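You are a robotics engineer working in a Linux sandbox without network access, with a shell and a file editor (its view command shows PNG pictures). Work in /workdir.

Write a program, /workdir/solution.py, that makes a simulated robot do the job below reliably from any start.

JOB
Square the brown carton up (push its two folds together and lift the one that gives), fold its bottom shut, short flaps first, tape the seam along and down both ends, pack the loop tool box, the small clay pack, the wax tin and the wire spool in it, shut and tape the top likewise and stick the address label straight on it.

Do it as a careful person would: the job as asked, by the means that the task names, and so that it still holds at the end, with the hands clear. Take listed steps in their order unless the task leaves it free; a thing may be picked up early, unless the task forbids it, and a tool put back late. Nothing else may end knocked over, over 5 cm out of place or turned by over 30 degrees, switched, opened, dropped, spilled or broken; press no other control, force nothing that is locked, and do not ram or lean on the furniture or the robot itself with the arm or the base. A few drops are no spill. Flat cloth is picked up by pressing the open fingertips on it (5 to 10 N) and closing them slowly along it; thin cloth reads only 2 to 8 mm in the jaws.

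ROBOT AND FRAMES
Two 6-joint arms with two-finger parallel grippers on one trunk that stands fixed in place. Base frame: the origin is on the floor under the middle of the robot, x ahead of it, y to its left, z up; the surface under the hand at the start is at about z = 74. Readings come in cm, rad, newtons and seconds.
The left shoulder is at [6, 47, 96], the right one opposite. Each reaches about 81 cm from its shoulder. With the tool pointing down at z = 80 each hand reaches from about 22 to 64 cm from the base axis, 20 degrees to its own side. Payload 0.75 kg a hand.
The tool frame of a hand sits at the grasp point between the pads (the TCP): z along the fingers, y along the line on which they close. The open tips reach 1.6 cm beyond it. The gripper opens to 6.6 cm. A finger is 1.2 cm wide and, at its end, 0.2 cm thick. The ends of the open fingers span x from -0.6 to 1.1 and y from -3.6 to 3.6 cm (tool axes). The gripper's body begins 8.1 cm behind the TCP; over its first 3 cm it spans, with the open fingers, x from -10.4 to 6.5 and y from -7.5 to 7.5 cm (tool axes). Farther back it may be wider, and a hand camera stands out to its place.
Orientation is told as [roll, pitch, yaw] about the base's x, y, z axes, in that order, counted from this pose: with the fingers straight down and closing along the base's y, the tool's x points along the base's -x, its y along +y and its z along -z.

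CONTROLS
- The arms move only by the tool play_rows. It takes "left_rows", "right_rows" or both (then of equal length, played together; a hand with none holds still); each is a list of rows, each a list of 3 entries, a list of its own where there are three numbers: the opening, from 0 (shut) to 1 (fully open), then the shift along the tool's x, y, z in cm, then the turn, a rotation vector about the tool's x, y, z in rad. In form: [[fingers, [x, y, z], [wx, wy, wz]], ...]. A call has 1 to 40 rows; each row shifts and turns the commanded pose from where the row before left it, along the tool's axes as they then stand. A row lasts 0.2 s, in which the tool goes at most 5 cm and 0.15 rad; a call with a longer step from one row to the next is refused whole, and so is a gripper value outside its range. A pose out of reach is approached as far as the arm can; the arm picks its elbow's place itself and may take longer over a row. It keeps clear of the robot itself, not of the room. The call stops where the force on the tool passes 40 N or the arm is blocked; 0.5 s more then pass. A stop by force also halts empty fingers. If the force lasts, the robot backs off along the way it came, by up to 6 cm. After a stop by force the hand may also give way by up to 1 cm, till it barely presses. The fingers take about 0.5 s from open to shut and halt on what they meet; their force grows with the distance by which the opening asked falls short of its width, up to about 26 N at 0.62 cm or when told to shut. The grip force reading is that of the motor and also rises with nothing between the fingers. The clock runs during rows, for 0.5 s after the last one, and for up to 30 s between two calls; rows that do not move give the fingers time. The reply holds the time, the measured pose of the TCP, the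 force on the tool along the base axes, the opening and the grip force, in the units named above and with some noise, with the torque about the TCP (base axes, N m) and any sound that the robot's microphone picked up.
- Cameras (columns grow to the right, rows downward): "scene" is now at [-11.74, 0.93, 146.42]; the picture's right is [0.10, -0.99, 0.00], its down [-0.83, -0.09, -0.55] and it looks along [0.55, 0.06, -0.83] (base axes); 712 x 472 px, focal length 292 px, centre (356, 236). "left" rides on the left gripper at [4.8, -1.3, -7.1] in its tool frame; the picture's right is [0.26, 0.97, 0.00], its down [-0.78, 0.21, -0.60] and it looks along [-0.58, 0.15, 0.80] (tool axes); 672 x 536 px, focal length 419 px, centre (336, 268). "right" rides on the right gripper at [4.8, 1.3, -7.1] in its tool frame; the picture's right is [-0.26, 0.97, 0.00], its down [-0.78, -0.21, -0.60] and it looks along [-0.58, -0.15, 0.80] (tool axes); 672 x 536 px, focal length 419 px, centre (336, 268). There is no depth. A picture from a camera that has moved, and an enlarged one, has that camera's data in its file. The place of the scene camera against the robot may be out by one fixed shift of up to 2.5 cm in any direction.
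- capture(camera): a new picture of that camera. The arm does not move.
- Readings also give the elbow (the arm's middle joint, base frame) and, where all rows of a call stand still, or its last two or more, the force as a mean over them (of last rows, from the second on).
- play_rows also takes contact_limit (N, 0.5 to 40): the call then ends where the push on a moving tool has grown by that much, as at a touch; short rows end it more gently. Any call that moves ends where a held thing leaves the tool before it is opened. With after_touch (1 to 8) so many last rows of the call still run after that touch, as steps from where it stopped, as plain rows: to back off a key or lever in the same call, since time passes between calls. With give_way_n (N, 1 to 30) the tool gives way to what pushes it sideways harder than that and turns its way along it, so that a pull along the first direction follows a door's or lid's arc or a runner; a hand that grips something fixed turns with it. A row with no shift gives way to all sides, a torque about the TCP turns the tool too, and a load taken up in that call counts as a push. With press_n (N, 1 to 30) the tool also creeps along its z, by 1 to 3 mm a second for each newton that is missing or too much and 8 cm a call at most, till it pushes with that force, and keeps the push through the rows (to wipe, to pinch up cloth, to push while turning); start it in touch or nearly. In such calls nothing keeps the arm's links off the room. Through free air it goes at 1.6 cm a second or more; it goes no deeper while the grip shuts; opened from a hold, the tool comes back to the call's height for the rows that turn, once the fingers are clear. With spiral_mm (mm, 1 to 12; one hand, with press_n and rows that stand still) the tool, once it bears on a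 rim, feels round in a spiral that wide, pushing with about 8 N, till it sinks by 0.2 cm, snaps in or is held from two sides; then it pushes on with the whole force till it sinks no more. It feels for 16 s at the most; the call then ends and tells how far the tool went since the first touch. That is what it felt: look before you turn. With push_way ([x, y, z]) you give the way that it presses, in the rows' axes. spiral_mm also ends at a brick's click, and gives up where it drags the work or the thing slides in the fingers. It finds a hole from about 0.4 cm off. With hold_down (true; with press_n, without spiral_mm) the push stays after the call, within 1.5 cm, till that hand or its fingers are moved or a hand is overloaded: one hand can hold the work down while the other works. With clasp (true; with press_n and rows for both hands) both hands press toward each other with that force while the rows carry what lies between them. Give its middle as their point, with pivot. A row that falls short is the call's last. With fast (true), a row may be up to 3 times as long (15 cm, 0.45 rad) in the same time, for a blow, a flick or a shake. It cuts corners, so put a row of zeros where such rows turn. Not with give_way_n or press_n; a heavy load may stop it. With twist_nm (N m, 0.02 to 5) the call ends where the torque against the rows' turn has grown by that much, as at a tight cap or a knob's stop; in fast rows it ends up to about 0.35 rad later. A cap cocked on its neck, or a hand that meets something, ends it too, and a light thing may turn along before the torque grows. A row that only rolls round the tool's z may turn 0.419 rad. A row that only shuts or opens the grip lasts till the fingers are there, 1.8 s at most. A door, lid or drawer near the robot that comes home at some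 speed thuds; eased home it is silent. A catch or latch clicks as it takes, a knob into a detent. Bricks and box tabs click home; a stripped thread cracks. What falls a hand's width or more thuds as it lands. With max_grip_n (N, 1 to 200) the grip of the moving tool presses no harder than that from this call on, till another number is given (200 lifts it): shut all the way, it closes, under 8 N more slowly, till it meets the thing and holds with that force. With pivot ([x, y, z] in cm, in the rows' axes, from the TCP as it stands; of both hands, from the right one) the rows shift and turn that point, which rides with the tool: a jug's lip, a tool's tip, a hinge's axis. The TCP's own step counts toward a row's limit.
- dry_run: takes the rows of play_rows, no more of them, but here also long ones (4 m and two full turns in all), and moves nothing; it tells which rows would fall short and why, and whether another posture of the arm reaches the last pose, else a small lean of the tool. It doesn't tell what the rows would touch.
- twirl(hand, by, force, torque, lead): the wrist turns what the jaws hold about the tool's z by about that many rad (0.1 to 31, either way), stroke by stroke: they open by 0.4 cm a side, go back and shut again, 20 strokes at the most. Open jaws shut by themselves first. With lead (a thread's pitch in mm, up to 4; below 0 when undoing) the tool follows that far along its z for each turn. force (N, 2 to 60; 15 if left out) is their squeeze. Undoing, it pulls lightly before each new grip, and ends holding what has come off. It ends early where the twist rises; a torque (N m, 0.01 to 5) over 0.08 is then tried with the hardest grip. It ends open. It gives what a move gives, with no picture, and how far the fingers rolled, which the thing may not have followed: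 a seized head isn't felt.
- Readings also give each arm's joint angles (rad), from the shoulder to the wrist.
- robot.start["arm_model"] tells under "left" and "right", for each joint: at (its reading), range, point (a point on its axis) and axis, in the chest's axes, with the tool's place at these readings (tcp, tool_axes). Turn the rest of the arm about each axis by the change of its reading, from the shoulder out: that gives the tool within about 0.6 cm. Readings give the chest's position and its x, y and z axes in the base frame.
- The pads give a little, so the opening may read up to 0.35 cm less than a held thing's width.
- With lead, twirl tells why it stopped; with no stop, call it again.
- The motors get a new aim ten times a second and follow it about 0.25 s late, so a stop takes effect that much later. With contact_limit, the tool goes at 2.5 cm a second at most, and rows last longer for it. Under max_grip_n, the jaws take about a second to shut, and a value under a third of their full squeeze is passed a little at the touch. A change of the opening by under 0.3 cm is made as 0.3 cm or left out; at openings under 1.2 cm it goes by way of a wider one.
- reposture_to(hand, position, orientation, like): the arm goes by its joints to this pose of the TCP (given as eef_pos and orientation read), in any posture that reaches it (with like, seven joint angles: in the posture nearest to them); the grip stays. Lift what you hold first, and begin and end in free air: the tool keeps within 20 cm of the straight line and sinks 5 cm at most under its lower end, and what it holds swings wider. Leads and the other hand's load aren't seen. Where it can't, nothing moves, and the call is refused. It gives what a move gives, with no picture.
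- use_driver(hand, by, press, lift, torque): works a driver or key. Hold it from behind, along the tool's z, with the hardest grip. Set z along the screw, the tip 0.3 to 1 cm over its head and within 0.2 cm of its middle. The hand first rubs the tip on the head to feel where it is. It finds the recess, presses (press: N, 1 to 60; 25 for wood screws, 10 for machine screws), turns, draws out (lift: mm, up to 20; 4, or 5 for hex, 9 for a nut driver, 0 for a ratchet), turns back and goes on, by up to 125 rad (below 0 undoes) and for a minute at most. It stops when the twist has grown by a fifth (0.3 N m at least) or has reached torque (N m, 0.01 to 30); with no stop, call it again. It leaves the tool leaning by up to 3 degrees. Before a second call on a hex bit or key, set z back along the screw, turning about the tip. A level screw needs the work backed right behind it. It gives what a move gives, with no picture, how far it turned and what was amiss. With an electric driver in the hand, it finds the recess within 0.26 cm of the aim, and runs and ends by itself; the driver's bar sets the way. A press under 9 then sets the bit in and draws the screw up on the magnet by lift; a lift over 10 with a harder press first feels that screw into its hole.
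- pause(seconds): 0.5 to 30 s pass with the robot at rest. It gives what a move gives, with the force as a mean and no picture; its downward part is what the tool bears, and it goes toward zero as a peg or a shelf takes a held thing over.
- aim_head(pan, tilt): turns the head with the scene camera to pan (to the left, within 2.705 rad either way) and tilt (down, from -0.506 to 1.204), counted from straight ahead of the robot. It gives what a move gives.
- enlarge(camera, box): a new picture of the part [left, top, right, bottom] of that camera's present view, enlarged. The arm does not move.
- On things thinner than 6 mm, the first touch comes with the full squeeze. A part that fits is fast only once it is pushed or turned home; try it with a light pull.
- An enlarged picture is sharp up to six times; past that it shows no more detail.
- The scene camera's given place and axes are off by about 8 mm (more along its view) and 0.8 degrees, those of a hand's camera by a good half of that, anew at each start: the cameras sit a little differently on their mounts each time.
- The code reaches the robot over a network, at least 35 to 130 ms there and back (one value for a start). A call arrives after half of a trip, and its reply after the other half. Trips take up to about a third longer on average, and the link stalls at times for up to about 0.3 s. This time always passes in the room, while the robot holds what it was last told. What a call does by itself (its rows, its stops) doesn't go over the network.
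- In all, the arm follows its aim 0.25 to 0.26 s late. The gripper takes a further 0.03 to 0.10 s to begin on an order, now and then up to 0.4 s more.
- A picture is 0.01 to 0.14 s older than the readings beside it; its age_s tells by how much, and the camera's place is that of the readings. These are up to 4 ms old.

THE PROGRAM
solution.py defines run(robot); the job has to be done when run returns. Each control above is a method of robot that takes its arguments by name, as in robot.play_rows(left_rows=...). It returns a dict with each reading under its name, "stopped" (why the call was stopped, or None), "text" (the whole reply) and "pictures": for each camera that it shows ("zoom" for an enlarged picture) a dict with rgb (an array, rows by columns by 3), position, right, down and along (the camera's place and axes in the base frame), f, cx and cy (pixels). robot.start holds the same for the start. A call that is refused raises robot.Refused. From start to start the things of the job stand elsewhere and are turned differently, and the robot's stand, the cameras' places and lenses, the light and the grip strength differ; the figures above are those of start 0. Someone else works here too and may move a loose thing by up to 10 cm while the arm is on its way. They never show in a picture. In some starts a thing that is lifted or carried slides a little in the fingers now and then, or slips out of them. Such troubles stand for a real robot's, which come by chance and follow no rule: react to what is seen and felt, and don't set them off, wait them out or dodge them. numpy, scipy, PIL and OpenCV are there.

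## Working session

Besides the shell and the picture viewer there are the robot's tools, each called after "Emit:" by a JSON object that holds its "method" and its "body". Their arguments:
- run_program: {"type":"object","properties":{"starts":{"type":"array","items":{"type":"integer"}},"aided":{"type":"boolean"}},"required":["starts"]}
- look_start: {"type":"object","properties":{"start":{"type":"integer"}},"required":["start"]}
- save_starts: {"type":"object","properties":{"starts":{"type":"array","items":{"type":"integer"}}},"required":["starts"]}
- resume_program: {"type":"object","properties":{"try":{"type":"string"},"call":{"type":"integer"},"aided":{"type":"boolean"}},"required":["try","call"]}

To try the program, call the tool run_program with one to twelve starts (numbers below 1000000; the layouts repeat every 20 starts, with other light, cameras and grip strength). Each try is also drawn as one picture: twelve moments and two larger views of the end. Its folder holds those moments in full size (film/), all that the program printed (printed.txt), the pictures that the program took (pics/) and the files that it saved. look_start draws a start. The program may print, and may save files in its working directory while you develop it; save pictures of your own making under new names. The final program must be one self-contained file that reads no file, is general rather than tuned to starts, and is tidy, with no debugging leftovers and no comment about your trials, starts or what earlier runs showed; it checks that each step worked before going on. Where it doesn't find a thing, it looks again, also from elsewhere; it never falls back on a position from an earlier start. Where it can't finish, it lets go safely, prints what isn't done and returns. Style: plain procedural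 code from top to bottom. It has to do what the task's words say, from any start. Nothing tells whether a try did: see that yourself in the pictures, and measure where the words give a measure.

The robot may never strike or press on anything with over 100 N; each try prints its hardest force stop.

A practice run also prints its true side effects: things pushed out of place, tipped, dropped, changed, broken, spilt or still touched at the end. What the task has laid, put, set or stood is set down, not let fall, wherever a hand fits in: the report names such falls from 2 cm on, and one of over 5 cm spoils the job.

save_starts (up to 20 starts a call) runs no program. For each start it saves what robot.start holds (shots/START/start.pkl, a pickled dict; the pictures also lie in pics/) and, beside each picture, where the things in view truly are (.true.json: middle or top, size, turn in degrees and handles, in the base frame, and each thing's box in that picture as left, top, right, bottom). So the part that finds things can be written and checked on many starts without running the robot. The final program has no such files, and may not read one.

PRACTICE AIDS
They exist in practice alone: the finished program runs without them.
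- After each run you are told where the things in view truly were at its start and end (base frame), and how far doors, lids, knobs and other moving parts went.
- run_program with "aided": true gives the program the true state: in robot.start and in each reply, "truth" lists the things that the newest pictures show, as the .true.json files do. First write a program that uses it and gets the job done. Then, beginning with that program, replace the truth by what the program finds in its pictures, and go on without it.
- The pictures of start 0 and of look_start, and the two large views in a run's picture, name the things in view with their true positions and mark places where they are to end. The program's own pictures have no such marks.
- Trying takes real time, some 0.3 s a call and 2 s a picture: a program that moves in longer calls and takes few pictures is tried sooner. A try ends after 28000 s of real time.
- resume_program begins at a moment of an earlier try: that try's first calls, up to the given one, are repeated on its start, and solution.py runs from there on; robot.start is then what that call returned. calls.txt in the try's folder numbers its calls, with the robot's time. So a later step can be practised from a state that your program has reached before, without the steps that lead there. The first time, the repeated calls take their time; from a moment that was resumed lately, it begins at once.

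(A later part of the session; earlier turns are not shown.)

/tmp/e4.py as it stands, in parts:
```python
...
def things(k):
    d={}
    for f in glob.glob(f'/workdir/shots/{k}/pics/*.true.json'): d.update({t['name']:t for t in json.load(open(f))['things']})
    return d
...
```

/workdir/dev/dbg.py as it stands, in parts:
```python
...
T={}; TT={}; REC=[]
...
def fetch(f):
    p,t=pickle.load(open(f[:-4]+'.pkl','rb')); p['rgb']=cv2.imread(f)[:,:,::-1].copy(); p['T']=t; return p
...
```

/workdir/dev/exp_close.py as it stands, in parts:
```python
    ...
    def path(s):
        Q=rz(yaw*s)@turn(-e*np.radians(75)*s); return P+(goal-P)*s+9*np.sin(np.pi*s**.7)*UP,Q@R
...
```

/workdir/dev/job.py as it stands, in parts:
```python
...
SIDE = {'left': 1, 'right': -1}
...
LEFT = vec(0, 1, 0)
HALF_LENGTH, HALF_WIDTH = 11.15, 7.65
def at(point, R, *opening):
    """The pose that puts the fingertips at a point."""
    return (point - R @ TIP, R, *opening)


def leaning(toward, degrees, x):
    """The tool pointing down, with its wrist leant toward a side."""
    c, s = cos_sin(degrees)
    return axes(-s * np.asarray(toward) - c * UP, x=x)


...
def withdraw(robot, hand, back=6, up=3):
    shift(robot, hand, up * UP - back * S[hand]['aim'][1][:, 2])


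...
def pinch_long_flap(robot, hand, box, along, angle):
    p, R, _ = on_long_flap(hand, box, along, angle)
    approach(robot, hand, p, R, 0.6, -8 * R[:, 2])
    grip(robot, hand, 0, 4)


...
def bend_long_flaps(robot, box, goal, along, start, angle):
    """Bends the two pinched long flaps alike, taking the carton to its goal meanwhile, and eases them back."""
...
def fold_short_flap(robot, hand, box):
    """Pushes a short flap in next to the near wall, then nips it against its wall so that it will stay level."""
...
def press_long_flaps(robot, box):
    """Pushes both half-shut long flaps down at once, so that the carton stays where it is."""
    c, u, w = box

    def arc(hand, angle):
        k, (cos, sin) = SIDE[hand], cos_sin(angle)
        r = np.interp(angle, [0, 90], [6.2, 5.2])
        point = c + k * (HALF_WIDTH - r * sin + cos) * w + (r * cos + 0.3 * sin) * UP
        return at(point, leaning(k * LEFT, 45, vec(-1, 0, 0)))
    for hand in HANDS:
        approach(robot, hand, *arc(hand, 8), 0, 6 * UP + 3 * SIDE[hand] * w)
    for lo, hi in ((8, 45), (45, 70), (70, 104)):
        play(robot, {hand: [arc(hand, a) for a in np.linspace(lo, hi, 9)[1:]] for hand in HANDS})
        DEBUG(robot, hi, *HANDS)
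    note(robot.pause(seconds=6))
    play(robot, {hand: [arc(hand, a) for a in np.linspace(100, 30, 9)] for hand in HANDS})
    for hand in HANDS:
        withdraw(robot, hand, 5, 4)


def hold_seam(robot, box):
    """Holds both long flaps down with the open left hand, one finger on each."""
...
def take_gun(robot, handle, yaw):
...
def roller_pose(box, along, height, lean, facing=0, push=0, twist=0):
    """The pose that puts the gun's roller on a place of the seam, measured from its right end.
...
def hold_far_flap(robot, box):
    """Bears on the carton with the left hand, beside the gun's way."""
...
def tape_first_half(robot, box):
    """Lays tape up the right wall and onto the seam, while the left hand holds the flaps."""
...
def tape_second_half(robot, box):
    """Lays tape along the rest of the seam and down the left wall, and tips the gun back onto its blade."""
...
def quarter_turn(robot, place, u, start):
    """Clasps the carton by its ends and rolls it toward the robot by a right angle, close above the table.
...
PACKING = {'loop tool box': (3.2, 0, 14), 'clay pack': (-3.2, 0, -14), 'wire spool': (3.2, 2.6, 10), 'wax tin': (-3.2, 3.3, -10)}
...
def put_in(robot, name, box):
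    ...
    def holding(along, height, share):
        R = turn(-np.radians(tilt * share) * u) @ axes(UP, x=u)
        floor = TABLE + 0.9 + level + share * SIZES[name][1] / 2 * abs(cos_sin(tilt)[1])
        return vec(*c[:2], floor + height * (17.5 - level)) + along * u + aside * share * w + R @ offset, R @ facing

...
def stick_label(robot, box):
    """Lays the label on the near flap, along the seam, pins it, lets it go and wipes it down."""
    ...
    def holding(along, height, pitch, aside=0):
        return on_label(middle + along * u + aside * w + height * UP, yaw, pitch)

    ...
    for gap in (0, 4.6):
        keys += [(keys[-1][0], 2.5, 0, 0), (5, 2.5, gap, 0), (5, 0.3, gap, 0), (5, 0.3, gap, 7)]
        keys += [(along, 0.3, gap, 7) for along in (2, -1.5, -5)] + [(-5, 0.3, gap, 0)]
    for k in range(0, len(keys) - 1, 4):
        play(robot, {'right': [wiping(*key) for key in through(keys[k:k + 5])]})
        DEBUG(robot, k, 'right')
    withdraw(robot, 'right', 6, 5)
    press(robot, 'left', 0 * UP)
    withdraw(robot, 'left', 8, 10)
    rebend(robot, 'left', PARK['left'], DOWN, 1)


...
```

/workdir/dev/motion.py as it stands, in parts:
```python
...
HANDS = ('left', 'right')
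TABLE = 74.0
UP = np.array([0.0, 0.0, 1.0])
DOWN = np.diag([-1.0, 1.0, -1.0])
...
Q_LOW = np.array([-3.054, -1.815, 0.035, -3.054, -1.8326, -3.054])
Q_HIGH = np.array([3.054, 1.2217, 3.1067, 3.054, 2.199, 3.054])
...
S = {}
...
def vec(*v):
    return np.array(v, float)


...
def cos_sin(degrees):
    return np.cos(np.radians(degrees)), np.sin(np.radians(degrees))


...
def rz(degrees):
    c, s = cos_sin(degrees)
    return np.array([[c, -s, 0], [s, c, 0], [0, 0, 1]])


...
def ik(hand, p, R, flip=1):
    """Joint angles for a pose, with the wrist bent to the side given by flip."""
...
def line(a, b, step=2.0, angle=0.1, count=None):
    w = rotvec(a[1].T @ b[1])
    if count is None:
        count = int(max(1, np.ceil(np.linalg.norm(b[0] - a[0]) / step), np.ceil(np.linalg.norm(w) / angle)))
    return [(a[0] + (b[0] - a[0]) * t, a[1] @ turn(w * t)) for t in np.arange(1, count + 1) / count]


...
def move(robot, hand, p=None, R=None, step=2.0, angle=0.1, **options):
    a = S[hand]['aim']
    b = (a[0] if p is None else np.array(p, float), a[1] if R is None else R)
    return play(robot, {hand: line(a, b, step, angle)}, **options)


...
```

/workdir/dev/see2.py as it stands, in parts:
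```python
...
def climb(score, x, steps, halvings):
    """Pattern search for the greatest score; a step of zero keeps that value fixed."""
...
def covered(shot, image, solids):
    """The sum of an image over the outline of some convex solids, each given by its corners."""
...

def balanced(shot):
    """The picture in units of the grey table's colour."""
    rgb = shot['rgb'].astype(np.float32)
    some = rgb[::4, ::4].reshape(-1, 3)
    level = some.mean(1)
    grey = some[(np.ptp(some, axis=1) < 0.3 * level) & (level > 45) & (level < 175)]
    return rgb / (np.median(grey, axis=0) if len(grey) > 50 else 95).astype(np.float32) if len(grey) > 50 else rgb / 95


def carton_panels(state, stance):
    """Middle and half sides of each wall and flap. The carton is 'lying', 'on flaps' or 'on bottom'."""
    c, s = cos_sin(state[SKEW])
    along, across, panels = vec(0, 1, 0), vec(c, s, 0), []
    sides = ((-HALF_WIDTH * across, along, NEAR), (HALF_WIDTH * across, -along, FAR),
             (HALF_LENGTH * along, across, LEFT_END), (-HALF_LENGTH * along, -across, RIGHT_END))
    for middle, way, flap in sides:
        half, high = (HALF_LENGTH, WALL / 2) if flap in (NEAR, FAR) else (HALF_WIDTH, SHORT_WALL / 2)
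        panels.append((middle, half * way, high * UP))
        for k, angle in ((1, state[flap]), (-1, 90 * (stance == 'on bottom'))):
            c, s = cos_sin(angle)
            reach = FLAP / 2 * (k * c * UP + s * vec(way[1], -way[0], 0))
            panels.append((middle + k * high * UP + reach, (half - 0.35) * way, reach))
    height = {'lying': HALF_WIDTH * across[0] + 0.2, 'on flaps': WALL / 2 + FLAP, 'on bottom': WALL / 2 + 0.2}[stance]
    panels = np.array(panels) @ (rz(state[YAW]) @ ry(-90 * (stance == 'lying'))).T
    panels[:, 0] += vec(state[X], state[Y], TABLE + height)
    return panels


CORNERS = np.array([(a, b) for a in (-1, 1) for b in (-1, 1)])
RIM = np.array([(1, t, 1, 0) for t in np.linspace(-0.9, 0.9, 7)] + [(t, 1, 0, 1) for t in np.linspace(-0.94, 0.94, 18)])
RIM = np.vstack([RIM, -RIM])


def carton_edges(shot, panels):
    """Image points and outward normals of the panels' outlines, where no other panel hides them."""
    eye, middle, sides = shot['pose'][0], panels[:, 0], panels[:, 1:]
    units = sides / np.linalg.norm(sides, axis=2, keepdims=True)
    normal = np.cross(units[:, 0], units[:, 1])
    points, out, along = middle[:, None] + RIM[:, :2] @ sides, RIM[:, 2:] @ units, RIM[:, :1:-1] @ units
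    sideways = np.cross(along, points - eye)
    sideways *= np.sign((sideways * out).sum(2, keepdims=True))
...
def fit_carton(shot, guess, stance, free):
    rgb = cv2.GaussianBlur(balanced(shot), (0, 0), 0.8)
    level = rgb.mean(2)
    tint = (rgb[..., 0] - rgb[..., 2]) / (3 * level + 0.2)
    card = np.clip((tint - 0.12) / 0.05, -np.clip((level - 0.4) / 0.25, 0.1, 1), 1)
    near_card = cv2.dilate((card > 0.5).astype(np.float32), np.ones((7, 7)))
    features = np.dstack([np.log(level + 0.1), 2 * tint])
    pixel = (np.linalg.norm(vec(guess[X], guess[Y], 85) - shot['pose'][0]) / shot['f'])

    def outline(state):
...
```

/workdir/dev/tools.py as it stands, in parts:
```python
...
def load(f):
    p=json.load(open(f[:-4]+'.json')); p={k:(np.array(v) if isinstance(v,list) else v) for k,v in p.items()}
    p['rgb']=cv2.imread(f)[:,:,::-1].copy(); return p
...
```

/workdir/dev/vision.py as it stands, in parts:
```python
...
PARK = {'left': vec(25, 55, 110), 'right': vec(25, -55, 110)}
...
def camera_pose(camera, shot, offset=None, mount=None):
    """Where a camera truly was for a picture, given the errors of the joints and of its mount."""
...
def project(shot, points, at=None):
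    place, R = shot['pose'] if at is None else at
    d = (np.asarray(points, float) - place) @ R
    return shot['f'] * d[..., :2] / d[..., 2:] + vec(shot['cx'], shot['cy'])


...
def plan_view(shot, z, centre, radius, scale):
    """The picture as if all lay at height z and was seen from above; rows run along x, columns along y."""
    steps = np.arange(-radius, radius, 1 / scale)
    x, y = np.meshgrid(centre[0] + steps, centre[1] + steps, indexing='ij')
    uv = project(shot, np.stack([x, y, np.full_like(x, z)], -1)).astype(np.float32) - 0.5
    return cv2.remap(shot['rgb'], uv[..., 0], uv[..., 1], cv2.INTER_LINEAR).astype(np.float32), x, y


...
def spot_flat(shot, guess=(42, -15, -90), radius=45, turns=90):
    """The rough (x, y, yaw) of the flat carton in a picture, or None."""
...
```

View /workdir/v/a.png

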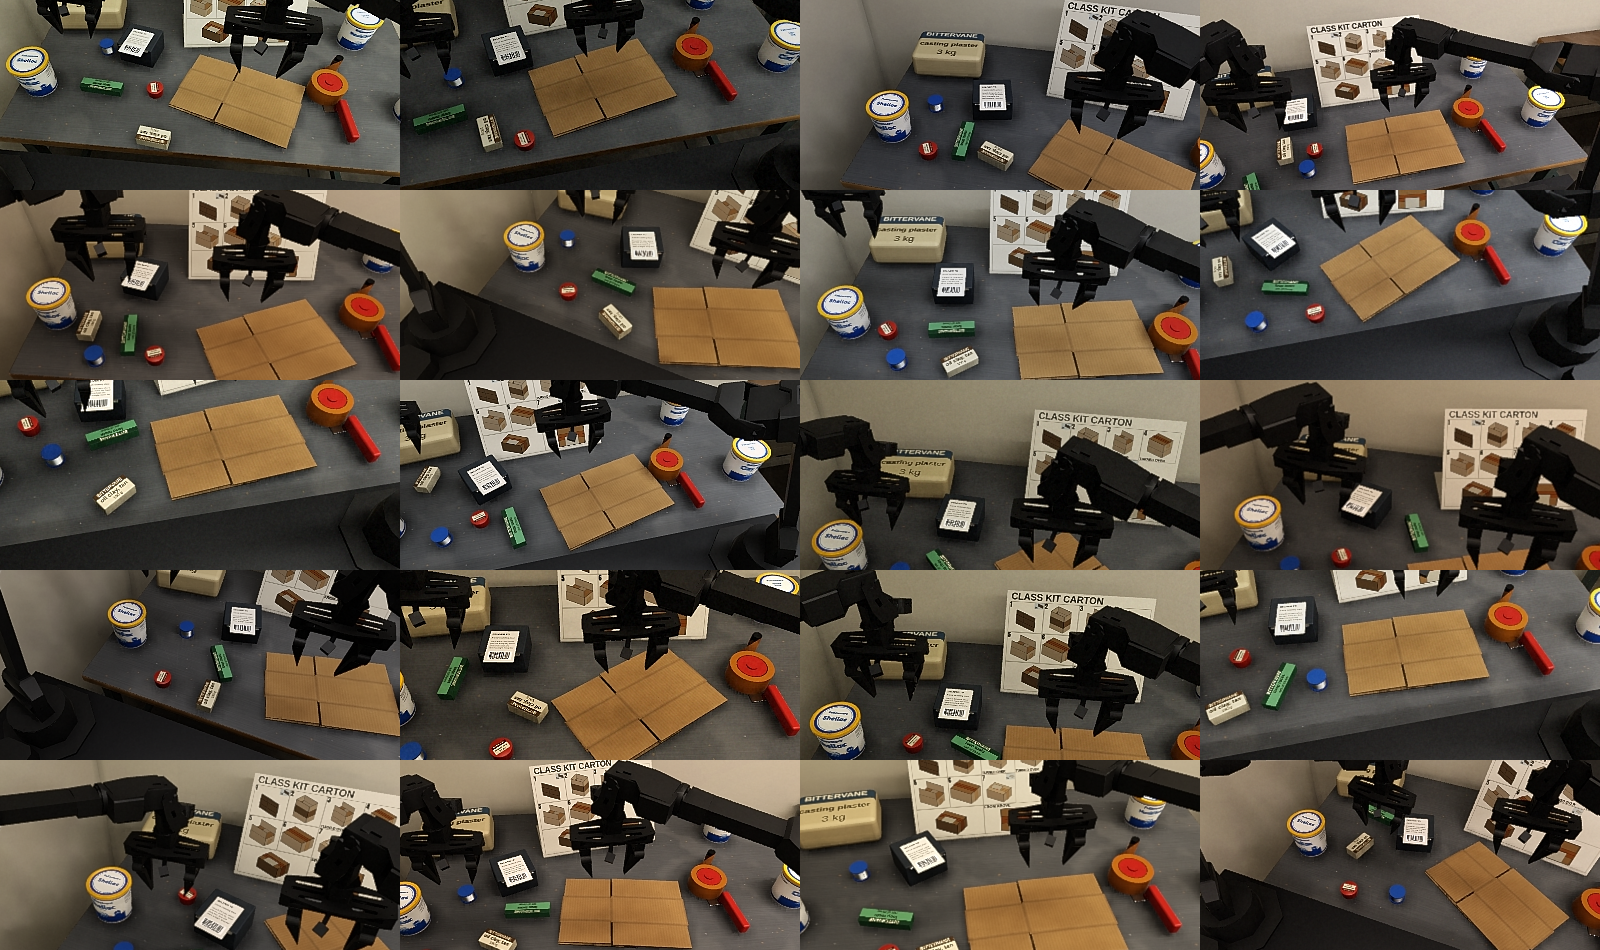

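```bash
cd /workdir && python3 - <<'E'
s=open('dev/see2.py').read()
a=s.index('def balanced'); b=s.index('def carton_panels')
s=s[:a]+'''def balanced(shot):
    """The picture in units of the grey table's colour."""
    grid = np.stack(np.meshgrid(np.arange(26, 64), np.arange(-40, 42), TABLE), -1).reshape(-1, 3)
    rgb = cv2.GaussianBlur(shot['rgb'].astype(np.float32), (0, 0), 0.8)
    uv = project(shot, grid[(grid - shot['pose'][0]) @ shot['pose'][1][:, 2] > 1]).astype(int)
    some = rgb[tuple(uv[((uv >= 0) & (uv < rgb.shape[1::-1])).all(1)].T[::-1])]
    grey = some[np.ptp(some, axis=1) < 0.28 * some.mean(1)]
    if len(grey) < 20:
        return rgb / 90
    level = grey.mean(1)
    return rgb / np.median(grey[np.abs(level / np.percentile(level, 65) - 1) < 0.3], axis=0)


def ramp(image, low, high):
    return np.clip(2 * (image - low) / (high - low) - 1, -1, 1).astype(np.float32)


def colours(shot):
    """For each colour, an image that runs from -1 where it is surely absent to 1 where it surely is."""
    rgb = balanced(shot)
    level = rgb.mean(2)
    r, g, b = np.moveaxis(rgb / (level[..., None] + 0.15), 2, 0)
    bright, warm = ramp(level, 1.35, 1.75), ramp(r - b, 0.12, 0.28)
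    red, green, blue = ramp(r - 1.7 * g, 0, 0.5), ramp(g - np.maximum(r, b), 0.1, 0.3), ramp(b - np.maximum(r, g), 0.25, 0.6)
    return dict(red=np.maximum(red, np.minimum(bright, 0)), green=np.maximum(green, np.minimum(bright, 0)),
                blue=np.maximum(np.minimum(blue, ramp(rgb[..., 2], 0.5, 0.9)), np.minimum(bright, 0)),
                cream=np.minimum(np.maximum(bright, np.minimum(warm, 0.5)), -np.maximum(green, ramp(r - 2.2 * g, 0, 0.5))),
                white=np.minimum(ramp(level, 0.4, 2), ramp(r - b, 0.6, 0.3)), yellow=np.minimum(ramp(g - b, 0.5, 0.8), ramp(r - g, 0.6, 0.4)),
                orange=ramp(r - b, 0.8, 1.2))


def beside(points, shape):
    """How far points lie outside a footprint, given as (x, y, yaw, length, width, rounding)."""
    x, y, yaw, length, wide, rounding = shape[:6]
    local = np.abs((points[..., :2] - vec(x, y)) @ rz(yaw)[:2, :2]) - vec(length, wide) / 2 + rounding
    return np.linalg.norm(np.maximum(local, 0), axis=-1) + np.minimum(local.max(-1), 0) - rounding


def solid(place, size, foot=TABLE):
    """The corners of a block, or of a can if its size has a rounding."""
    length, wide, rounding, high = size
    rim = np.array(cos_sin(np.arange(0, 360, 15))).T * rounding if rounding else CORNERS * vec(length, wide) / 2
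    return np.vstack([np.c_[rim, np.full(len(rim), z)] for z in (foot, TABLE + high)]) @ rz(place[2]).T + vec(*place[:2], 0)


def spot(shot, image, size, z, centre, radius, yaws=range(0, 180, 10), hollow=0):
    """The (x, y, yaw) at which a footprint at height z best fills a colour that ends round it, and how well."""
    steps = np.arange(-radius, radius, 0.5)
    grid = np.stack(np.meshgrid(centre[0] + steps, centre[1] + steps, z, indexing='ij'), -1)[:, :, 0]
    uv = project(shot, grid).astype(np.float32) - 0.5
    view = cv2.remap(image, uv[..., 0], uv[..., 1], cv2.INTER_LINEAR, borderValue=-0.3)
    reach = int(np.hypot(*size[:2])) + 7
    patch, best = np.stack(np.meshgrid(*[np.arange(-reach, reach + 1) / 2] * 2, indexing='ij'), -1), (-9, None)
    for yaw in yaws if not size[2] else [0]:
        out = beside(patch, (0, 0, yaw, *size))
        inside, ring = (out < 0) & (out > -(hollow or 99)), (out > 0.7) & (out < 3)
        match = cv2.filter2D(view, -1, (inside / inside.sum() - ring / ring.sum()) / 2, borderType=cv2.BORDER_REPLICATE)
        k = np.unravel_index(match.argmax(), match.shape)
        best = max(best, (match[k], vec(*grid[k][:2], yaw)), key=lambda pair: pair[0])
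    return best[::-1]


def fit_solids(shot, image, solids, guess, turns=True):
    """The place (x, y, yaw) at which some solids best cover a colour, and the mean of that colour over them."""
    place, total = climb(lambda x: covered(shot, image, solids(x)), guess, vec(1, 1, 6 * turns), 4)
    return place, total / max(1, covered(shot, np.ones_like(image), solids(place)))


ITEMS = {'loop tool box': ((13, 3.8, 0, 2.4), 'green'), 'clay pack': ((9, 4.5, 0, 3.2), 'cream'),
         'wire spool': ((4.8, 4.8, 2.4, 3.4), 'blue'), 'wax tin': ((5.1, 5.1, 2.55, 2.6), 'red')}
TUB, FEEDER, LABEL_SIZE = (11.8, 11.8, 5.9, 11.1), (12, 12, 0, 7.5), (11.4, 7.6, 0, 7.5)
GUN_ROLL, GUN_HANDLE = (10.5, 10.5, 5.25, 5.3), (12, 2, 0, 4.4)


def without(shot, image, solids):
    """An image with the outlines of some solids blanked."""
    image = image.copy()
    for corners in solids:
        cv2.fillConvexPoly(image, cv2.convexHull(np.clip(project(shot, corners), -2000, 2000).astype(np.int32)), -0.5)
    return image
'''+'\n\n'+s[b:]
s=s.replace("rgb = cv2.GaussianBlur(balanced(shot), (0, 0), 0.8)","rgb = balanced(shot)")
open('dev/see2.py','w').write(s)
E
cat > dev/tthings.py <<'E'
import sys,glob,pickle,time; sys.path.insert(0,'/workdir/dev')
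from dbg import *; from see2 import *; from layouts import things
N={'loop tool box':'loop tool box','clay pack':'small clay pack','wire spool':'wire spool','wax tin':'wax tin'}
S['scene']=dict(mount=np.zeros(6)); ims=[]
for k in range(20):
    p=pickle.load(open(f'/workdir/shots/{k}/start.pkl','rb'))['pictures']['scene']; p['pose']=camera_pose('scene',p); T=things(k)
    C=colours(p); im=p['rgb'][:,:,::-1].copy(); out=f'{k:2d} '
    def show(c,col): cv2.polylines(im,[cv2.convexHull(project(p,c).astype(np.int32))],True,col,1)
    tub,q=spot(p,C['yellow'],TUB,84.7,(45,45),20,hollow=1); out+=f'tub {q:.2f} '; show(solid(tub,TUB),(0,255,255))
    lab,q=spot(p,C['white'],LABEL_SIZE,81.5,(50,15),18); out+=f'lab {q:.2f} {(lab[:2]-T["address label"]["centre"][:2]).round(0)} '; show(solid(lab,FEEDER),(255,0,255))
    flat=spot_flat(p); hide=[solid(tub,(12.5,12.5,6.2,11.5)),solid(lab,(12,8.5,0,7.5),81)]+([solid(flat,(38,26,0,1.2))] if flat is not None else [])
    for n,(size,col) in ITEMS.items():
        I=without(p,C[col],hide); x,q=spot(p,I,size,74+.6*size[3],(42,22),24); x,q2=fit_solids(p,I,lambda x:[solid(x,size)],x,not size[2]); show(solid(x,size),(255,255,0))
        t=T.get(N[n]); e=t and np.linalg.norm(x[:2]-t['centre'][:2]); out+=f'| {n[:4]} {q:.2f} {q2:.2f} e{e or -1:.1f} '+('' if size[2] or not t else f'{(x[2]-t["yaw"]+90)%180-90:.0f} ')
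    print(out); uv=project(p,vec(45,15,76)).astype(int); ims.append(cv2.getRectSubPix(im,(300,200),(int(uv[0]),int(uv[1]))))
cv2.imwrite('/workdir/v/a.png',np.vstack([np.hstack(ims[i:i+5]) for i in range(0,20,5)]))
E
python3 dev/tthings.py
```

```text
 0 tub 0.44 lab 0.77 [1. 1.] | loop 0.80 0.77 e1.5 1 | clay 0.77 0.55 e0.8 -2 | wire 0.56 0.15 e2.4 | wax  0.73 0.29 e1.7 
 1 tub 0.58 lab 0.84 [-3.  0.] | loop 0.78 0.82 e2.4 0 | clay 0.90 0.70 e2.4 0 | wire 0.90 0.35 e2.5 | wax  0.75 0.40 e2.4 
 2 tub 0.44 lab 0.75 [4. 1.] | loop 0.95 0.80 e3.5 0 | clay 0.83 0.66 e3.3 1 | wire 0.39 -0.33 e23.6 | wax  0.76 0.48 e3.2 
 3 tub 0.51 lab 0.79 [1. 1.] | loop 0.93 0.76 e0.7 1 | clay 0.86 0.64 e1.1 1 | wire 0.95 0.54 e1.1 | wax  0.75 0.36 e1.0 
 4 tub 0.42 lab 0.88 [1. 2.] | loop 0.91 0.75 e2.2 0 | clay 0.70 0.65 e2.6 2 | wire 0.93 0.61 e2.5 | wax  0.70 0.37 e2.2 
 5 tub 0.36 lab 0.86 [3. 2.] | loop 0.95 0.75 e3.2 -1 | clay 0.90 0.77 e3.1 -2 | wire 0.83 0.37 e4.2 | wax  0.66 0.38 e3.3 
 6 tub 0.51 lab 0.89 [-1. -1.] | loop 0.83 0.66 e1.1 0 | clay 0.92 0.60 e1.1 2 | wire 0.93 0.59 e1.2 | wax  0.74 0.35 e1.3 
 7 tub 0.47 lab 0.87 [0. 2.] | loop 0.97 0.60 e1.7 1 | clay 0.78 0.56 e1.5 3 | wire 0.93 0.55 e1.5 | wax  0.70 0.22 e1.6 
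 8 tub 0.59 lab 0.75 [ 2. -0.] | loop 0.75 0.84 e2.7 0 | clay 0.94 0.83 e2.2 0 | wire 0.93 0.44 e2.7 | wax  0.76 0.47 e3.0 
 9 tub 0.54 lab 0.86 [-0. -1.] | loop 0.89 0.69 e0.9 -0 | clay 0.72 0.60 e0.6 2 | wire 0.91 0.56 e0.6 | wax  0.73 0.38 e0.9 
10 tub 0.50 lab 0.93 [0. 1.] | loop 0.91 0.74 e0.6 2 | clay 0.92 0.77 e0.2 2 | wire 0.93 0.60 e0.9 | wax  0.74 0.49 e0.9 
11 tub 0.45 lab 0.74 [-0.  2.] | loop 0.81 0.64 e2.8 0 | clay 0.90 0.78 e2.7 2 | wire 0.92 0.54 e2.9 | wax  0.76 0.41 e2.7 
12 tub 0.44 lab 0.81 [-3. -2.] | loop 0.87 0.59 e3.5 -2 | clay 0.92 0.69 e2.9 -2 | wire 0.93 0.32 e3.7 | wax  0.74 0.29 e3.0 
13 tub 0.68 lab 0.87 [-4. -3.] | loop 0.89 0.70 e5.3 0 | clay 0.78 0.54 e4.4 0 | wire 0.93 0.50 e5.0 | wax  0.74 0.39 e4.3 
14 tub 0.57 lab 0.93 [0. 0.] | loop 0.92 0.75 e0.9 -3 | clay 0.86 0.70 e1.2 -0 | wire 0.93 0.63 e1.4 | wax  0.73 0.46 e1.2 
15 tub 0.56 lab 0.84 [3. 0.] | loop 0.92 0.77 e2.1 0 | clay 0.87 0.83 e1.9 0 | wire 0.92 0.61 e2.3 | wax  0.74 0.44 e2.2 
16 tub 0.47 lab 0.89 [-0.  2.] | loop 0.95 0.75 e2.3 1 | clay 0.92 0.75 e2.2 -1 | wire 0.93 0.64 e2.4 | wax  0.70 0.30 e2.5 
17 tub 0.50 lab 0.91 [-0.  2.] | loop 0.87 0.77 e2.1 -2 | clay 0.87 0.61 e2.2 0 | wire 0.93 0.35 e2.5 | wax  0.72 0.40 e2.3 
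18 tub 0.60 lab 0.82 [-2.  1.] | loop 0.84 0.76 e1.9 0 | clay 0.92 0.72 e2.0 -0 | wire 0.91 0.39 e2.0 | wax  0.71 0.40 e1.9 
19 tub 0.38 lab 0.89 [-2.  0.] | loop 0.59 0.26 e1.6 -7 | clay 0.71 0.55 e2.2 1 | wire 0.95 0.67 e2.1 | wax  0.72 0.34 e2.1 
```

View /workdir/v/a.png

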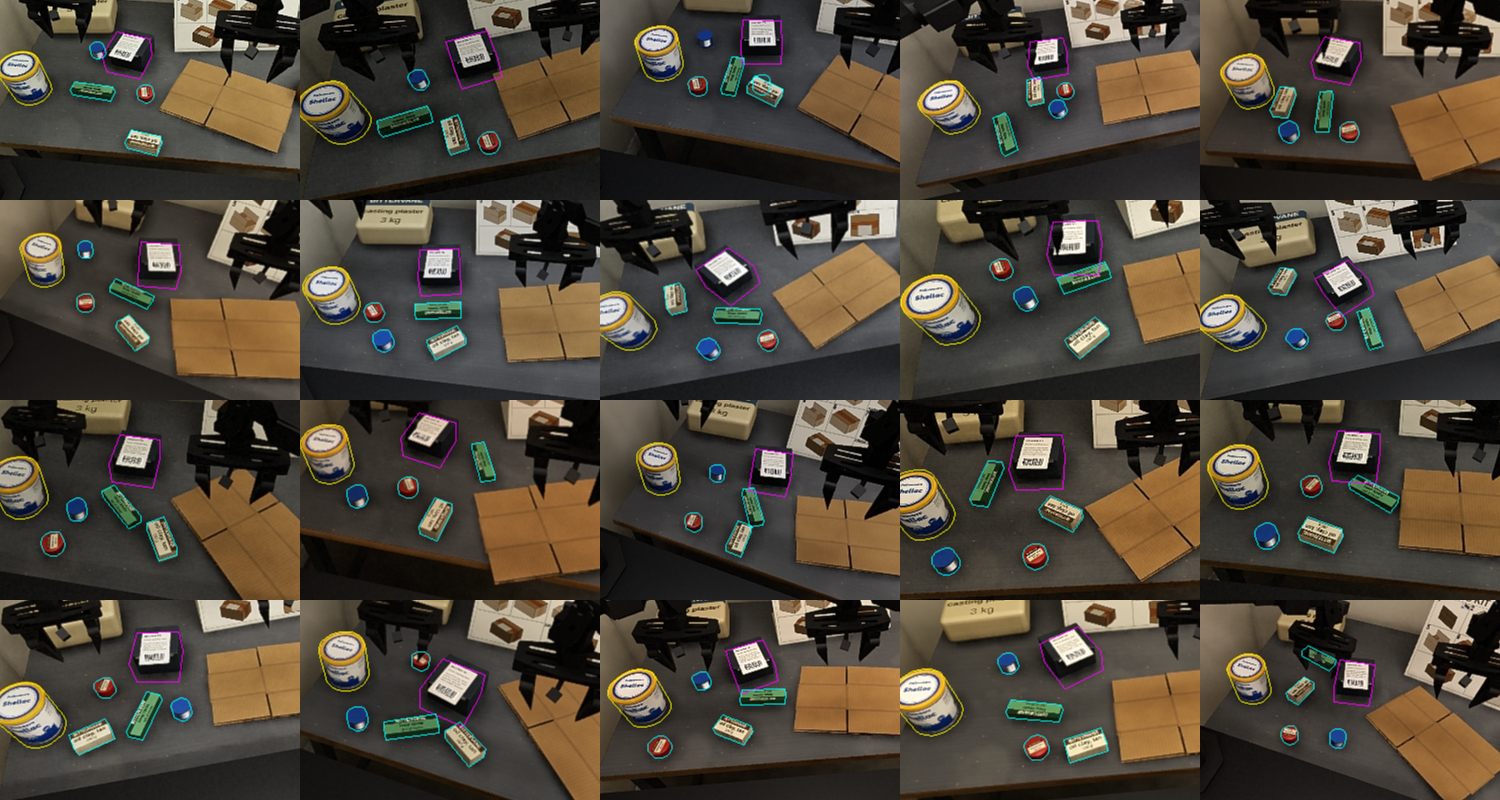

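```bash
cd /workdir && cat > /tmp/g.py <<'E'
import sys,glob,pickle; sys.path.insert(0,'/workdir/dev')
from dbg import *; from see2 import *
ims=[]
for f in ['runs/036_start6/s/0142_down.png','runs/036_start6/s/0156_rest.png']:
    p=fetch(f); C=colours(p); g=p['T'].get('red tape gun'); print(g)
    grip=vec(40.8,-45.15,0)
    for name,size,col,foot,x0 in (('roll',GUN_ROLL,'orange',74.5,(48,-42,0)),('handle',GUN_HANDLE,'red',75.4,(36,-46,10))):
        I=C[col]
        def sol(x): return [solid(x,(size[0]+x[3],size[1]+x[3]*(size[2]>0),size[2]+x[3]/2*(size[2]>0),size[3]),foot)]
        x,q=climb(lambda x:covered(p,I,sol(x)),[*x0,0],vec(1,1,5*(size[2]==0),1),5); print(name,x,((vec(*x[:2],0)-grip)@rz(5)).round(2))
        im=p['rgb'][:,:,::-1].copy(); cv2.polylines(im,[cv2.convexHull(project(p,sol(x)[0]).astype(np.int32))],True,(255,255,0),1)
        ims.append(np.vstack([im[100:400,480:],cv2.cvtColor(((I+1)*127).astype(np.uint8),cv2.COLOR_GRAY2BGR)[100:400,480:]]))
cv2.imwrite('v/a.png',np.hstack(ims))
S['scene']=dict(mount=np.zeros(6))
from layouts import things
for k in range(20):
    p=pickle.load(open(f'/workdir/shots/{k}/start.pkl','rb'))['pictures']['scene']; p['pose']=camera_pose('scene',p); T=things(k)
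    xs=np.arange(10,36,.5); grid=np.stack(np.meshgrid(xs,np.arange(-35,35),74,indexing='ij'),-1)[:,:,0]; uv=project(p,grid).astype(np.float32)
    L=np.median(cv2.remap(balanced(p).mean(2),uv[...,0],uv[...,1],cv2.INTER_LINEAR),axis=1); d=L[4:]-L[:-4]
    print(k,xs[2+d.argmax()],d.max().round(2),T.get('shellac tub',{}).get('centre'),end=' | ')
E
python3 /tmp/g.py
```

```text
None
roll [ 48.44 -41.88   0.     0.  ] [7.89 2.6  0.  ]
handle [ 36.25 -45.62   5.94   0.72] [-4.57 -0.08  0.  ]
None
roll [ 48.44 -41.88   0.     0.  ] [7.89 2.6  0.  ]
handle [ 36.12 -45.66   6.25   0.38] [-4.7 -0.1  0. ]
0 26.5 0.75 [46.0, 52.5, 79.4] | 1 23.5 0.9 None | 2 33.0 0.69 [51.0, 42.5, 79.4] | 3 27.0 0.78 None | 4 26.0 0.69 None | 5 25.0 0.5 None | 6 21.0 0.54 [41.0, 47.5, 79.4] | 7 23.5 0.49 [41.0, 47.5, 79.4] | 8 31.5 0.68 [41.0, 37.5, 79.4] | 9 22.0 0.5 [41.0, 47.5, 79.4] | 10 21.5 0.5 [41.0, 47.5, 79.4] | 11 30.0 0.59 [51.0, 47.5, 79.4] | 12 23.5 1.01 [46.0, 47.5, 79.4] | 13 24.0 0.74 None | 14 26.0 0.77 [46.0, 42.5, 79.4] | 15 24.5 0.47 [41.0, 42.5, 79.4] | 16 26.0 0.71 [46.0, 42.5, 79.4] | 17 25.5 0.73 [46.0, 42.5, 79.4] | 18 23.5 0.86 None | 19 19.5 0.49 [41.0, 47.5, 79.4] | 
```

View /workdir/v/a.png

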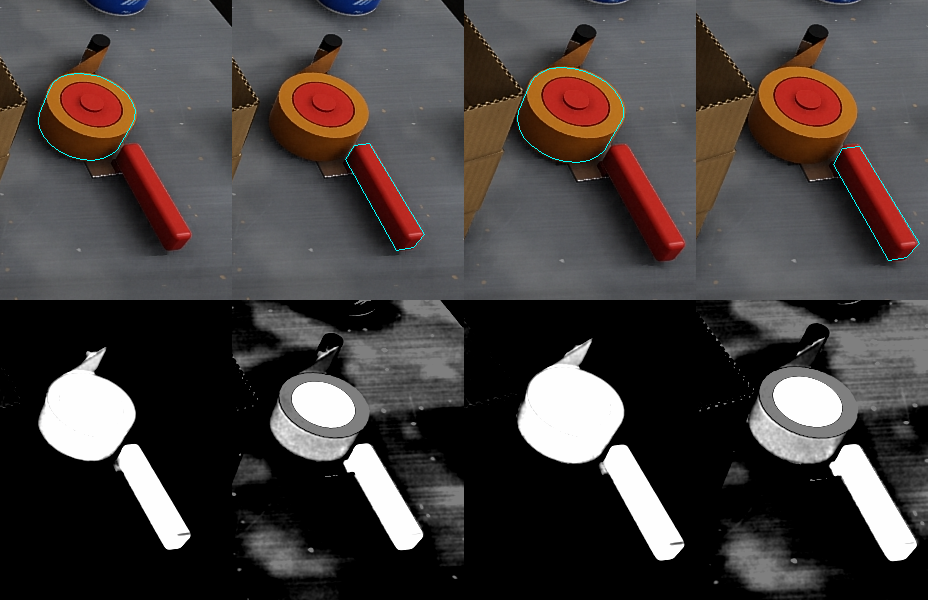

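```bash
cd /workdir && cat > /tmp/g.py <<'E'
import sys,glob,pickle; sys.path.insert(0,'/workdir/dev')
from dbg import *; from see2 import *
from layouts import things
N={'loop tool box':'loop tool box','clay pack':'small clay pack','wire spool':'wire spool','wax tin':'wax tin'}
ims=[]
for k in range(20):
    S['scene']=dict(mount=np.zeros(6))
    p=pickle.load(open(f'/workdir/shots/{k}/start.pkl','rb'))['pictures']['scene']; p['pose']=camera_pose('scene',p); T=things(k); C=colours(p)
    E=[]
    for n,(size,col) in ITEMS.items():
        t=T[N[n]]; x,q=spot(p,C[col],size,74+.6*size[3],t['centre'],8); x,q2=fit_solids(p,C[col],lambda x:[solid(x,size)],x,not size[2]); E.append(x[:2]-t['centre'][:2])
    e=np.median(E,0); S['scene']['mount'][:2]=-e; p['pose']=camera_pose('scene',p)
    roll,q=spot(p,C['orange'],GUN_ROLL,78,(48,-42),16); roll,_=fit_solids(p,C['orange'],lambda x:[solid(x,GUN_ROLL,74.5)],roll,0)
    xs=np.arange(10,36,.5); grid=np.stack(np.meshgrid(xs,np.arange(-35,35),74,indexing='ij'),-1)[:,:,0]; uv=project(p,grid).astype(np.float32)
    L=np.median(cv2.remap(balanced(p).mean(2),uv[...,0],uv[...,1],cv2.INTER_LINEAR),axis=1); d=L[4:]-L[:-4]
    print(k,'edge',xs[2+d.argmax()],'roll',roll[:2].round(0),end=' | ')
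    if k in(0,2,6,8,11,3):
        v,x,y=plan_view(p,74,(40,0),55,5); v=np.ascontiguousarray(np.clip(v[::-1,::-1,::-1]*1.5,0,255).astype(np.uint8))
        for xx in (20,25,30,35): r=int((95-xx)*5); cv2.line(v,(0,r),(30,r),(0,255,255)); cv2.putText(v,str(xx),(32,r+4),0,.4,(0,255,255))
        cv2.polylines(v,[np.array([((55-c[1])*5,(95-c[0])*5) for c in solid((33.5,-10.5,101),(22.6,15.6,0,1))[[0,1,3,2]]]).astype(np.int32)],True,(255,255,0))
        cv2.putText(v,str(k),(5,140),0,.8,(0,255,255)); ims.append(v[110:450])
cv2.imwrite('v/a.png',np.vstack([np.hstack(ims[:3]),np.hstack(ims[3:])]))
E
python3 /tmp/g.py
```

```text
0 edge 25.5 roll [ 52. -38.] | 1 edge 25.5 roll [ 52. -47.] | 2 edge 29.5 roll [ 58. -49.] | 3 edge 26.5 roll [ 53. -48.] | 4 edge 25.5 roll [ 54. -49.] | 5 edge 22.0 roll [ 48. -44.] | 6 edge 22.0 roll [ 48. -43.] | 7 edge 23.0 roll [ 48. -42.] | 8 edge 29.0 roll [ 46. -53.] | 9 edge 22.0 roll [ 46. -42.] | 10 edge 22.0 roll [ 48. -43.] | 11 edge 30.0 roll [ 57. -42.] | 12 edge 25.5 roll [ 52. -42.] | 13 edge 27.5 roll [ 53. -41.] | 14 edge 34.0 roll [ 51. -47.] | 15 edge 33.0 roll [ 48. -49.] | 16 edge 25.5 roll [ 52. -47.] | 17 edge 25.5 roll [ 52. -47.] | 18 edge 25.5 roll [ 52. -48.] | 19 edge 21.5 roll [ 46. -42.] | 
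```

View /workdir/v/a.png

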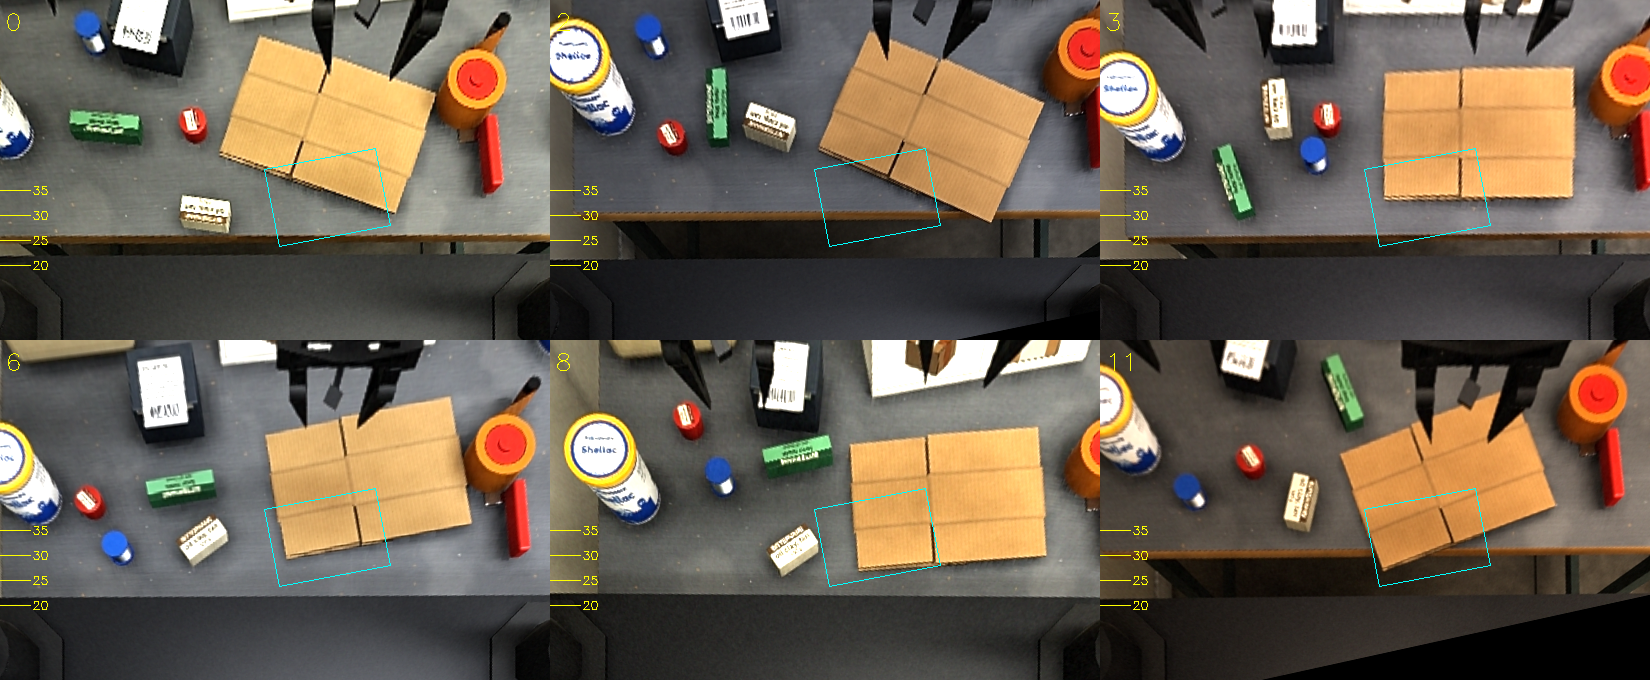

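```bash
cd /workdir
cat > dev/fake.py <<'E'
import sys; sys.path.insert(0,'/workdir/dev')
import motion,job,numpy as np
from job import *
np.set_printoptions(precision=2,suppress=True,linewidth=200)
W={}
def why(q):
    o={f'lo{i}':q[i]-Q_LOW[i] for i in range(6)}|{f'hi{i}':Q_HIGH[i]-q[i] for i in range(6)}|{'reach':q[2]-.45,'sing':abs(q[4])-.15,'bent':2-q[4]}
    k=min(o,key=o.get); return o[k],k
def fplay(robot,paths,**o):
    for h,path in paths.items():
        for pt in path:
            a=S[h]; a.update(zip(('aim','grip','push'),(pt[:2],*pt[2:]))); q=ik(h,*pt[:2],np.sign(a['q'][4])); s=why(q)
            if np.abs(q-a['q']).max()>1: s=min(s,(-1,'spin'))
            a['q']=q; W[h]=min(W.get(h,(9,'')),s)
def fswing(robot,h,p,R): S[h].update(aim=(p,R),q=ik(h,p,R,np.sign(S[h]['q'][4]))); fplay(robot,{h:[(p,R)]})
def frebend(robot,h,p,R,f): S[h].update(aim=(p,R),q=ik(h,p,R,f))
class Rb:
    def pause(s,**k): return {}
for m in (motion,job):
    m.play=fplay; m.swing=fswing; m.rebend=frebend; m.settle=lambda *a,**k:None; m.pose=lambda h:S[h]['aim']; m.width=lambda h:2.2
def reset():
    S.clear(); S['read']={}
    for h in HANDS: S[h]=dict(aim=(PARK[h],DOWN),q=ik(h,PARK[h],DOWN),grip=1,push=np.zeros(3),trim=0)
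def trial(f):
    reset(); W.clear(); f(Rb()); return min((v[0],h[0]+v[1]) for h,v in W.items())
def box(x,y,t,z): u=rz(t)@LEFT; return vec(x,y,z),u,np.cross(u,UP)
def steps(x,y,t):
    out={}
    for z in (91.2,83.8):
        b=box(x,y,t,z); e='B' if z>90 else 'T'
        def flare(r):
            for h in HANDS: pinch_long_flap(r,h,b,4.5,0)
            bend_long_flaps(r,b,b,4.5,0,-28)
        def shorts(r):
            for h in HANDS: fold_short_flap(r,h,b)
        def bend(r):
            for h in HANDS: pinch_long_flap(r,h,b,6.5,-15)
            bend_long_flaps(r,b,b,6.5,-15,50)
        def t1(r): fswing(r,'right',*roller_pose(b,-2,-5.5,-32,-90)[:2]); tape_first_half(r,b)
        def t2(r): S.update(drift=np.zeros(3),handle=2.2); fswing(r,'right',*roller_pose(b,9,0,10)[:2]); tape_second_half(r,b)
        for n,f in dict(flare=flare,shorts=shorts,bend=bend,press=lambda r:press_long_flaps(r,b),seam=lambda r:hold_seam(r,b),far=lambda r:hold_far_flap(r,b),t1=t1,t2=t2).items(): out[e+n]=trial(f)
    out['flip']=trial(lambda r:(quarter_turn(r,b[0],b[1],0),quarter_turn(r,b[0],b[1],90)))
    def lab(r): frebend(r,'left',PARK['left'],DOWN,-1); stick_label(r,b)
    out['label']=trial(lab)
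    return out
if __name__=='__main__':
    for st in eval(sys.argv[1]): print(st,' '.join(f'{k}:{v[1]}{v[0]:.2f}' for k,v in steps(*st).items() if v[0]<.1))
E
python3 dev/fake.py "[(33.5,-10.5,11),(35,-10.5,11),(37,-10.5,11),(37,-10.5,5),(37,-10.5,17),(37,-13,11),(37,-8,11),(37,-8,17),(37,-13,17)]"
```

```text
(33.5, -10.5, 11) Bpress:lreach0.04 Tt1:rlo30.09 Tt2:rhi10.07 label:lspin-1.00
(35, -10.5, 11) Bpress:lreach-0.25 Bt1:rlo30.08 Tt1:rlo30.05 Tt2:rhi10.07 label:lspin-1.00
(37, -10.5, 11) Bpress:lreach-0.25 Bt1:rlo30.03 Tpress:lreach0.03 Tt1:rlo30.01 Tt2:rhi10.06 label:lspin-1.00
(37, -10.5, 5) Bpress:lreach-0.25 Bfar:lreach0.03 Bt2:rreach-0.25 Tpress:lreach-0.25 Tfar:lhi10.05 Tt2:rreach-0.25 label:lspin-1.00
(37, -10.5, 17) Bpress:lreach-0.25 Bt1:rspin-1.00 Bt2:rspin-1.00 Tseam:lsing0.09 Tt1:rspin-1.00 Tt2:rspin-1.00 flip:lsing0.03 label:lspin-1.00
(37, -13, 11) Bpress:lreach-0.25 Bt1:rspin-1.00 Bt2:rlo3-0.08 Tpress:lreach-0.25 Tt1:rspin-1.00 Tt2:rlo3-0.09 label:lspin-1.00
(37, -8, 11) Bpress:lreach-0.25 Bt2:rreach-0.25 Tt2:rreach-0.25 label:lspin-1.00
(37, -8, 17) Bpress:lreach0.07 Bt1:rspin-1.00 Bt2:rlo30.04 Tseam:lsing0.10 Tt1:rspin-1.00 Tt2:rlo3-0.03 flip:lsing0.06 label:lspin-1.00
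(37, -13, 17) Bpress:lreach-0.25 Bt1:rspin-1.00 Bt2:rspin-1.00 Tpress:lreach-0.25 Tt1:rspin-1.00 Tt2:rspin-1.00 flip:lsing0.00 label:lspin-1.00
```

```bash
cd /workdir && python3 - <<'E'
s=open('dev/job.py').read()
s=s.replace("""        point = c + k * (HALF_WIDTH - r * sin + cos) * w + (r * cos + 0.3 * sin) * UP
        return at(point, leaning(k * LEFT, 45, vec(-1, 0, 0)))""","""        point = c - k * (HALF_WIDTH - r * sin + cos) * w + (r * cos + 0.3 * sin) * UP
        return at(point, leaning(k * rz(11) @ u, 45, -w))""").replace("6 * UP + 3 * SIDE[hand] * w)","6 * UP - 3 * SIDE[hand] * w)")
s=s.replace("""    withdraw(robot, 'left', 8, 10)
""","""    move(robot, 'left', *holding(12, 9, 15, 5))
    move(robot, 'left', *holding(16, 18, 10, 0))
""")
open('dev/job.py','w').write(s)
E
python3 dev/fake.py "[(33.5,-10.5,11),(35,-10.5,11),(37,-10.5,11),(37,-10,11),(37.5,-10,11),(37.5,-10,12)]"
cat > /tmp/e.py <<'E'
import sys; sys.path.insert(0,'/workdir/dev')
from fake import *
job.grip=lambda *a,**k:None
for st in [(33.5,-6.5,11),(33.5,-8.5,11),(33.5,-10.5,11),(37,-6.5,11),(37,-8.5,11),(37,-10.5,11),(37,-6.5,25),(37,-8.5,25)]:
    print(st,[(lambda v:f'{v[1]}{v[0]:.2f}')(trial(lambda r:put_in(r,n,box(*st,83.8)))) for n in PACKING])
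for ox in (0,5,10):
  print([(oy,(lambda v:f'{v[1]}{v[0]:.2f}')(trial(lambda r:(take_gun(r,vec(40.8+ox,-45.15+oy,76.3),5),move(r,'right',*roller_pose(box(33.5+(ox>7)*3.5,-10.5,11,83.8),-2,-5.5,-32,-90)[:2]))))) for oy in (5,0,-5,-10)])
E
python3 /tmp/e.py
```

```text
(33.5, -10.5, 11) Tpress:lsing0.02 Tt1:rlo30.09 Tt2:rhi10.07
(35, -10.5, 11) Bt1:rlo30.08 Tpress:lsing0.04 Tt1:rlo30.05 Tt2:rhi10.07
(37, -10.5, 11) Bt1:rlo30.03 Tpress:lsing0.07 Tt1:rlo30.01 Tt2:rhi10.06
(37, -10, 11) Bt1:rlo30.06 Tpress:lsing0.06 Tt1:rlo30.04 Tt2:rhi10.02
(37.5, -10, 11) Bt1:rlo30.05 Tpress:lsing0.07 Tt1:rlo30.03 Tt2:rhi10.02
(37.5, -10, 12) Bt1:rlo30.00 Tpress:lsing0.07 Tt1:rlo3-0.01 Tt2:rhi10.05
(33.5, -6.5, 11) ['lhi10.31', 'lhi10.26', 'lhi10.34', 'lhi10.34']
(33.5, -8.5, 11) ['lhi10.23', 'lhi10.18', 'lhi10.26', 'lhi10.26']
(33.5, -10.5, 11) ['lhi10.15', 'lhi10.07', 'lreach0.17', 'lreach0.14']
(37, -6.5, 11) ['lhi10.24', 'lhi10.17', 'lhi10.26', 'lhi10.26']
(37, -8.5, 11) ['lhi10.16', 'lhi10.07', 'lhi10.17', 'lreach0.15']
(37, -10.5, 11) ['lreach-0.18', 'lreach-0.25', 'lreach-0.25', 'lreach-0.25']
(37, -6.5, 25) ['lhi10.23', 'lhi10.21', 'lhi10.27', 'lhi10.28']
(37, -8.5, 25) ['lhi10.14', 'lhi10.12', 'lhi10.18', 'lhi10.19']
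[(5, 'rlo30.09'), (0, 'rlo30.09'), (-5, 'rlo30.09'), (-10, 'rlo30.09')]
[(5, 'rlo30.09'), (0, 'rlo30.09'), (-5, 'rlo30.09'), (-10, 'rlo30.09')]
[(5, 'rlo30.01'), (0, 'rlo30.01'), (-5, 'rlo30.01'), (-10, 'rlo30.01')]
```

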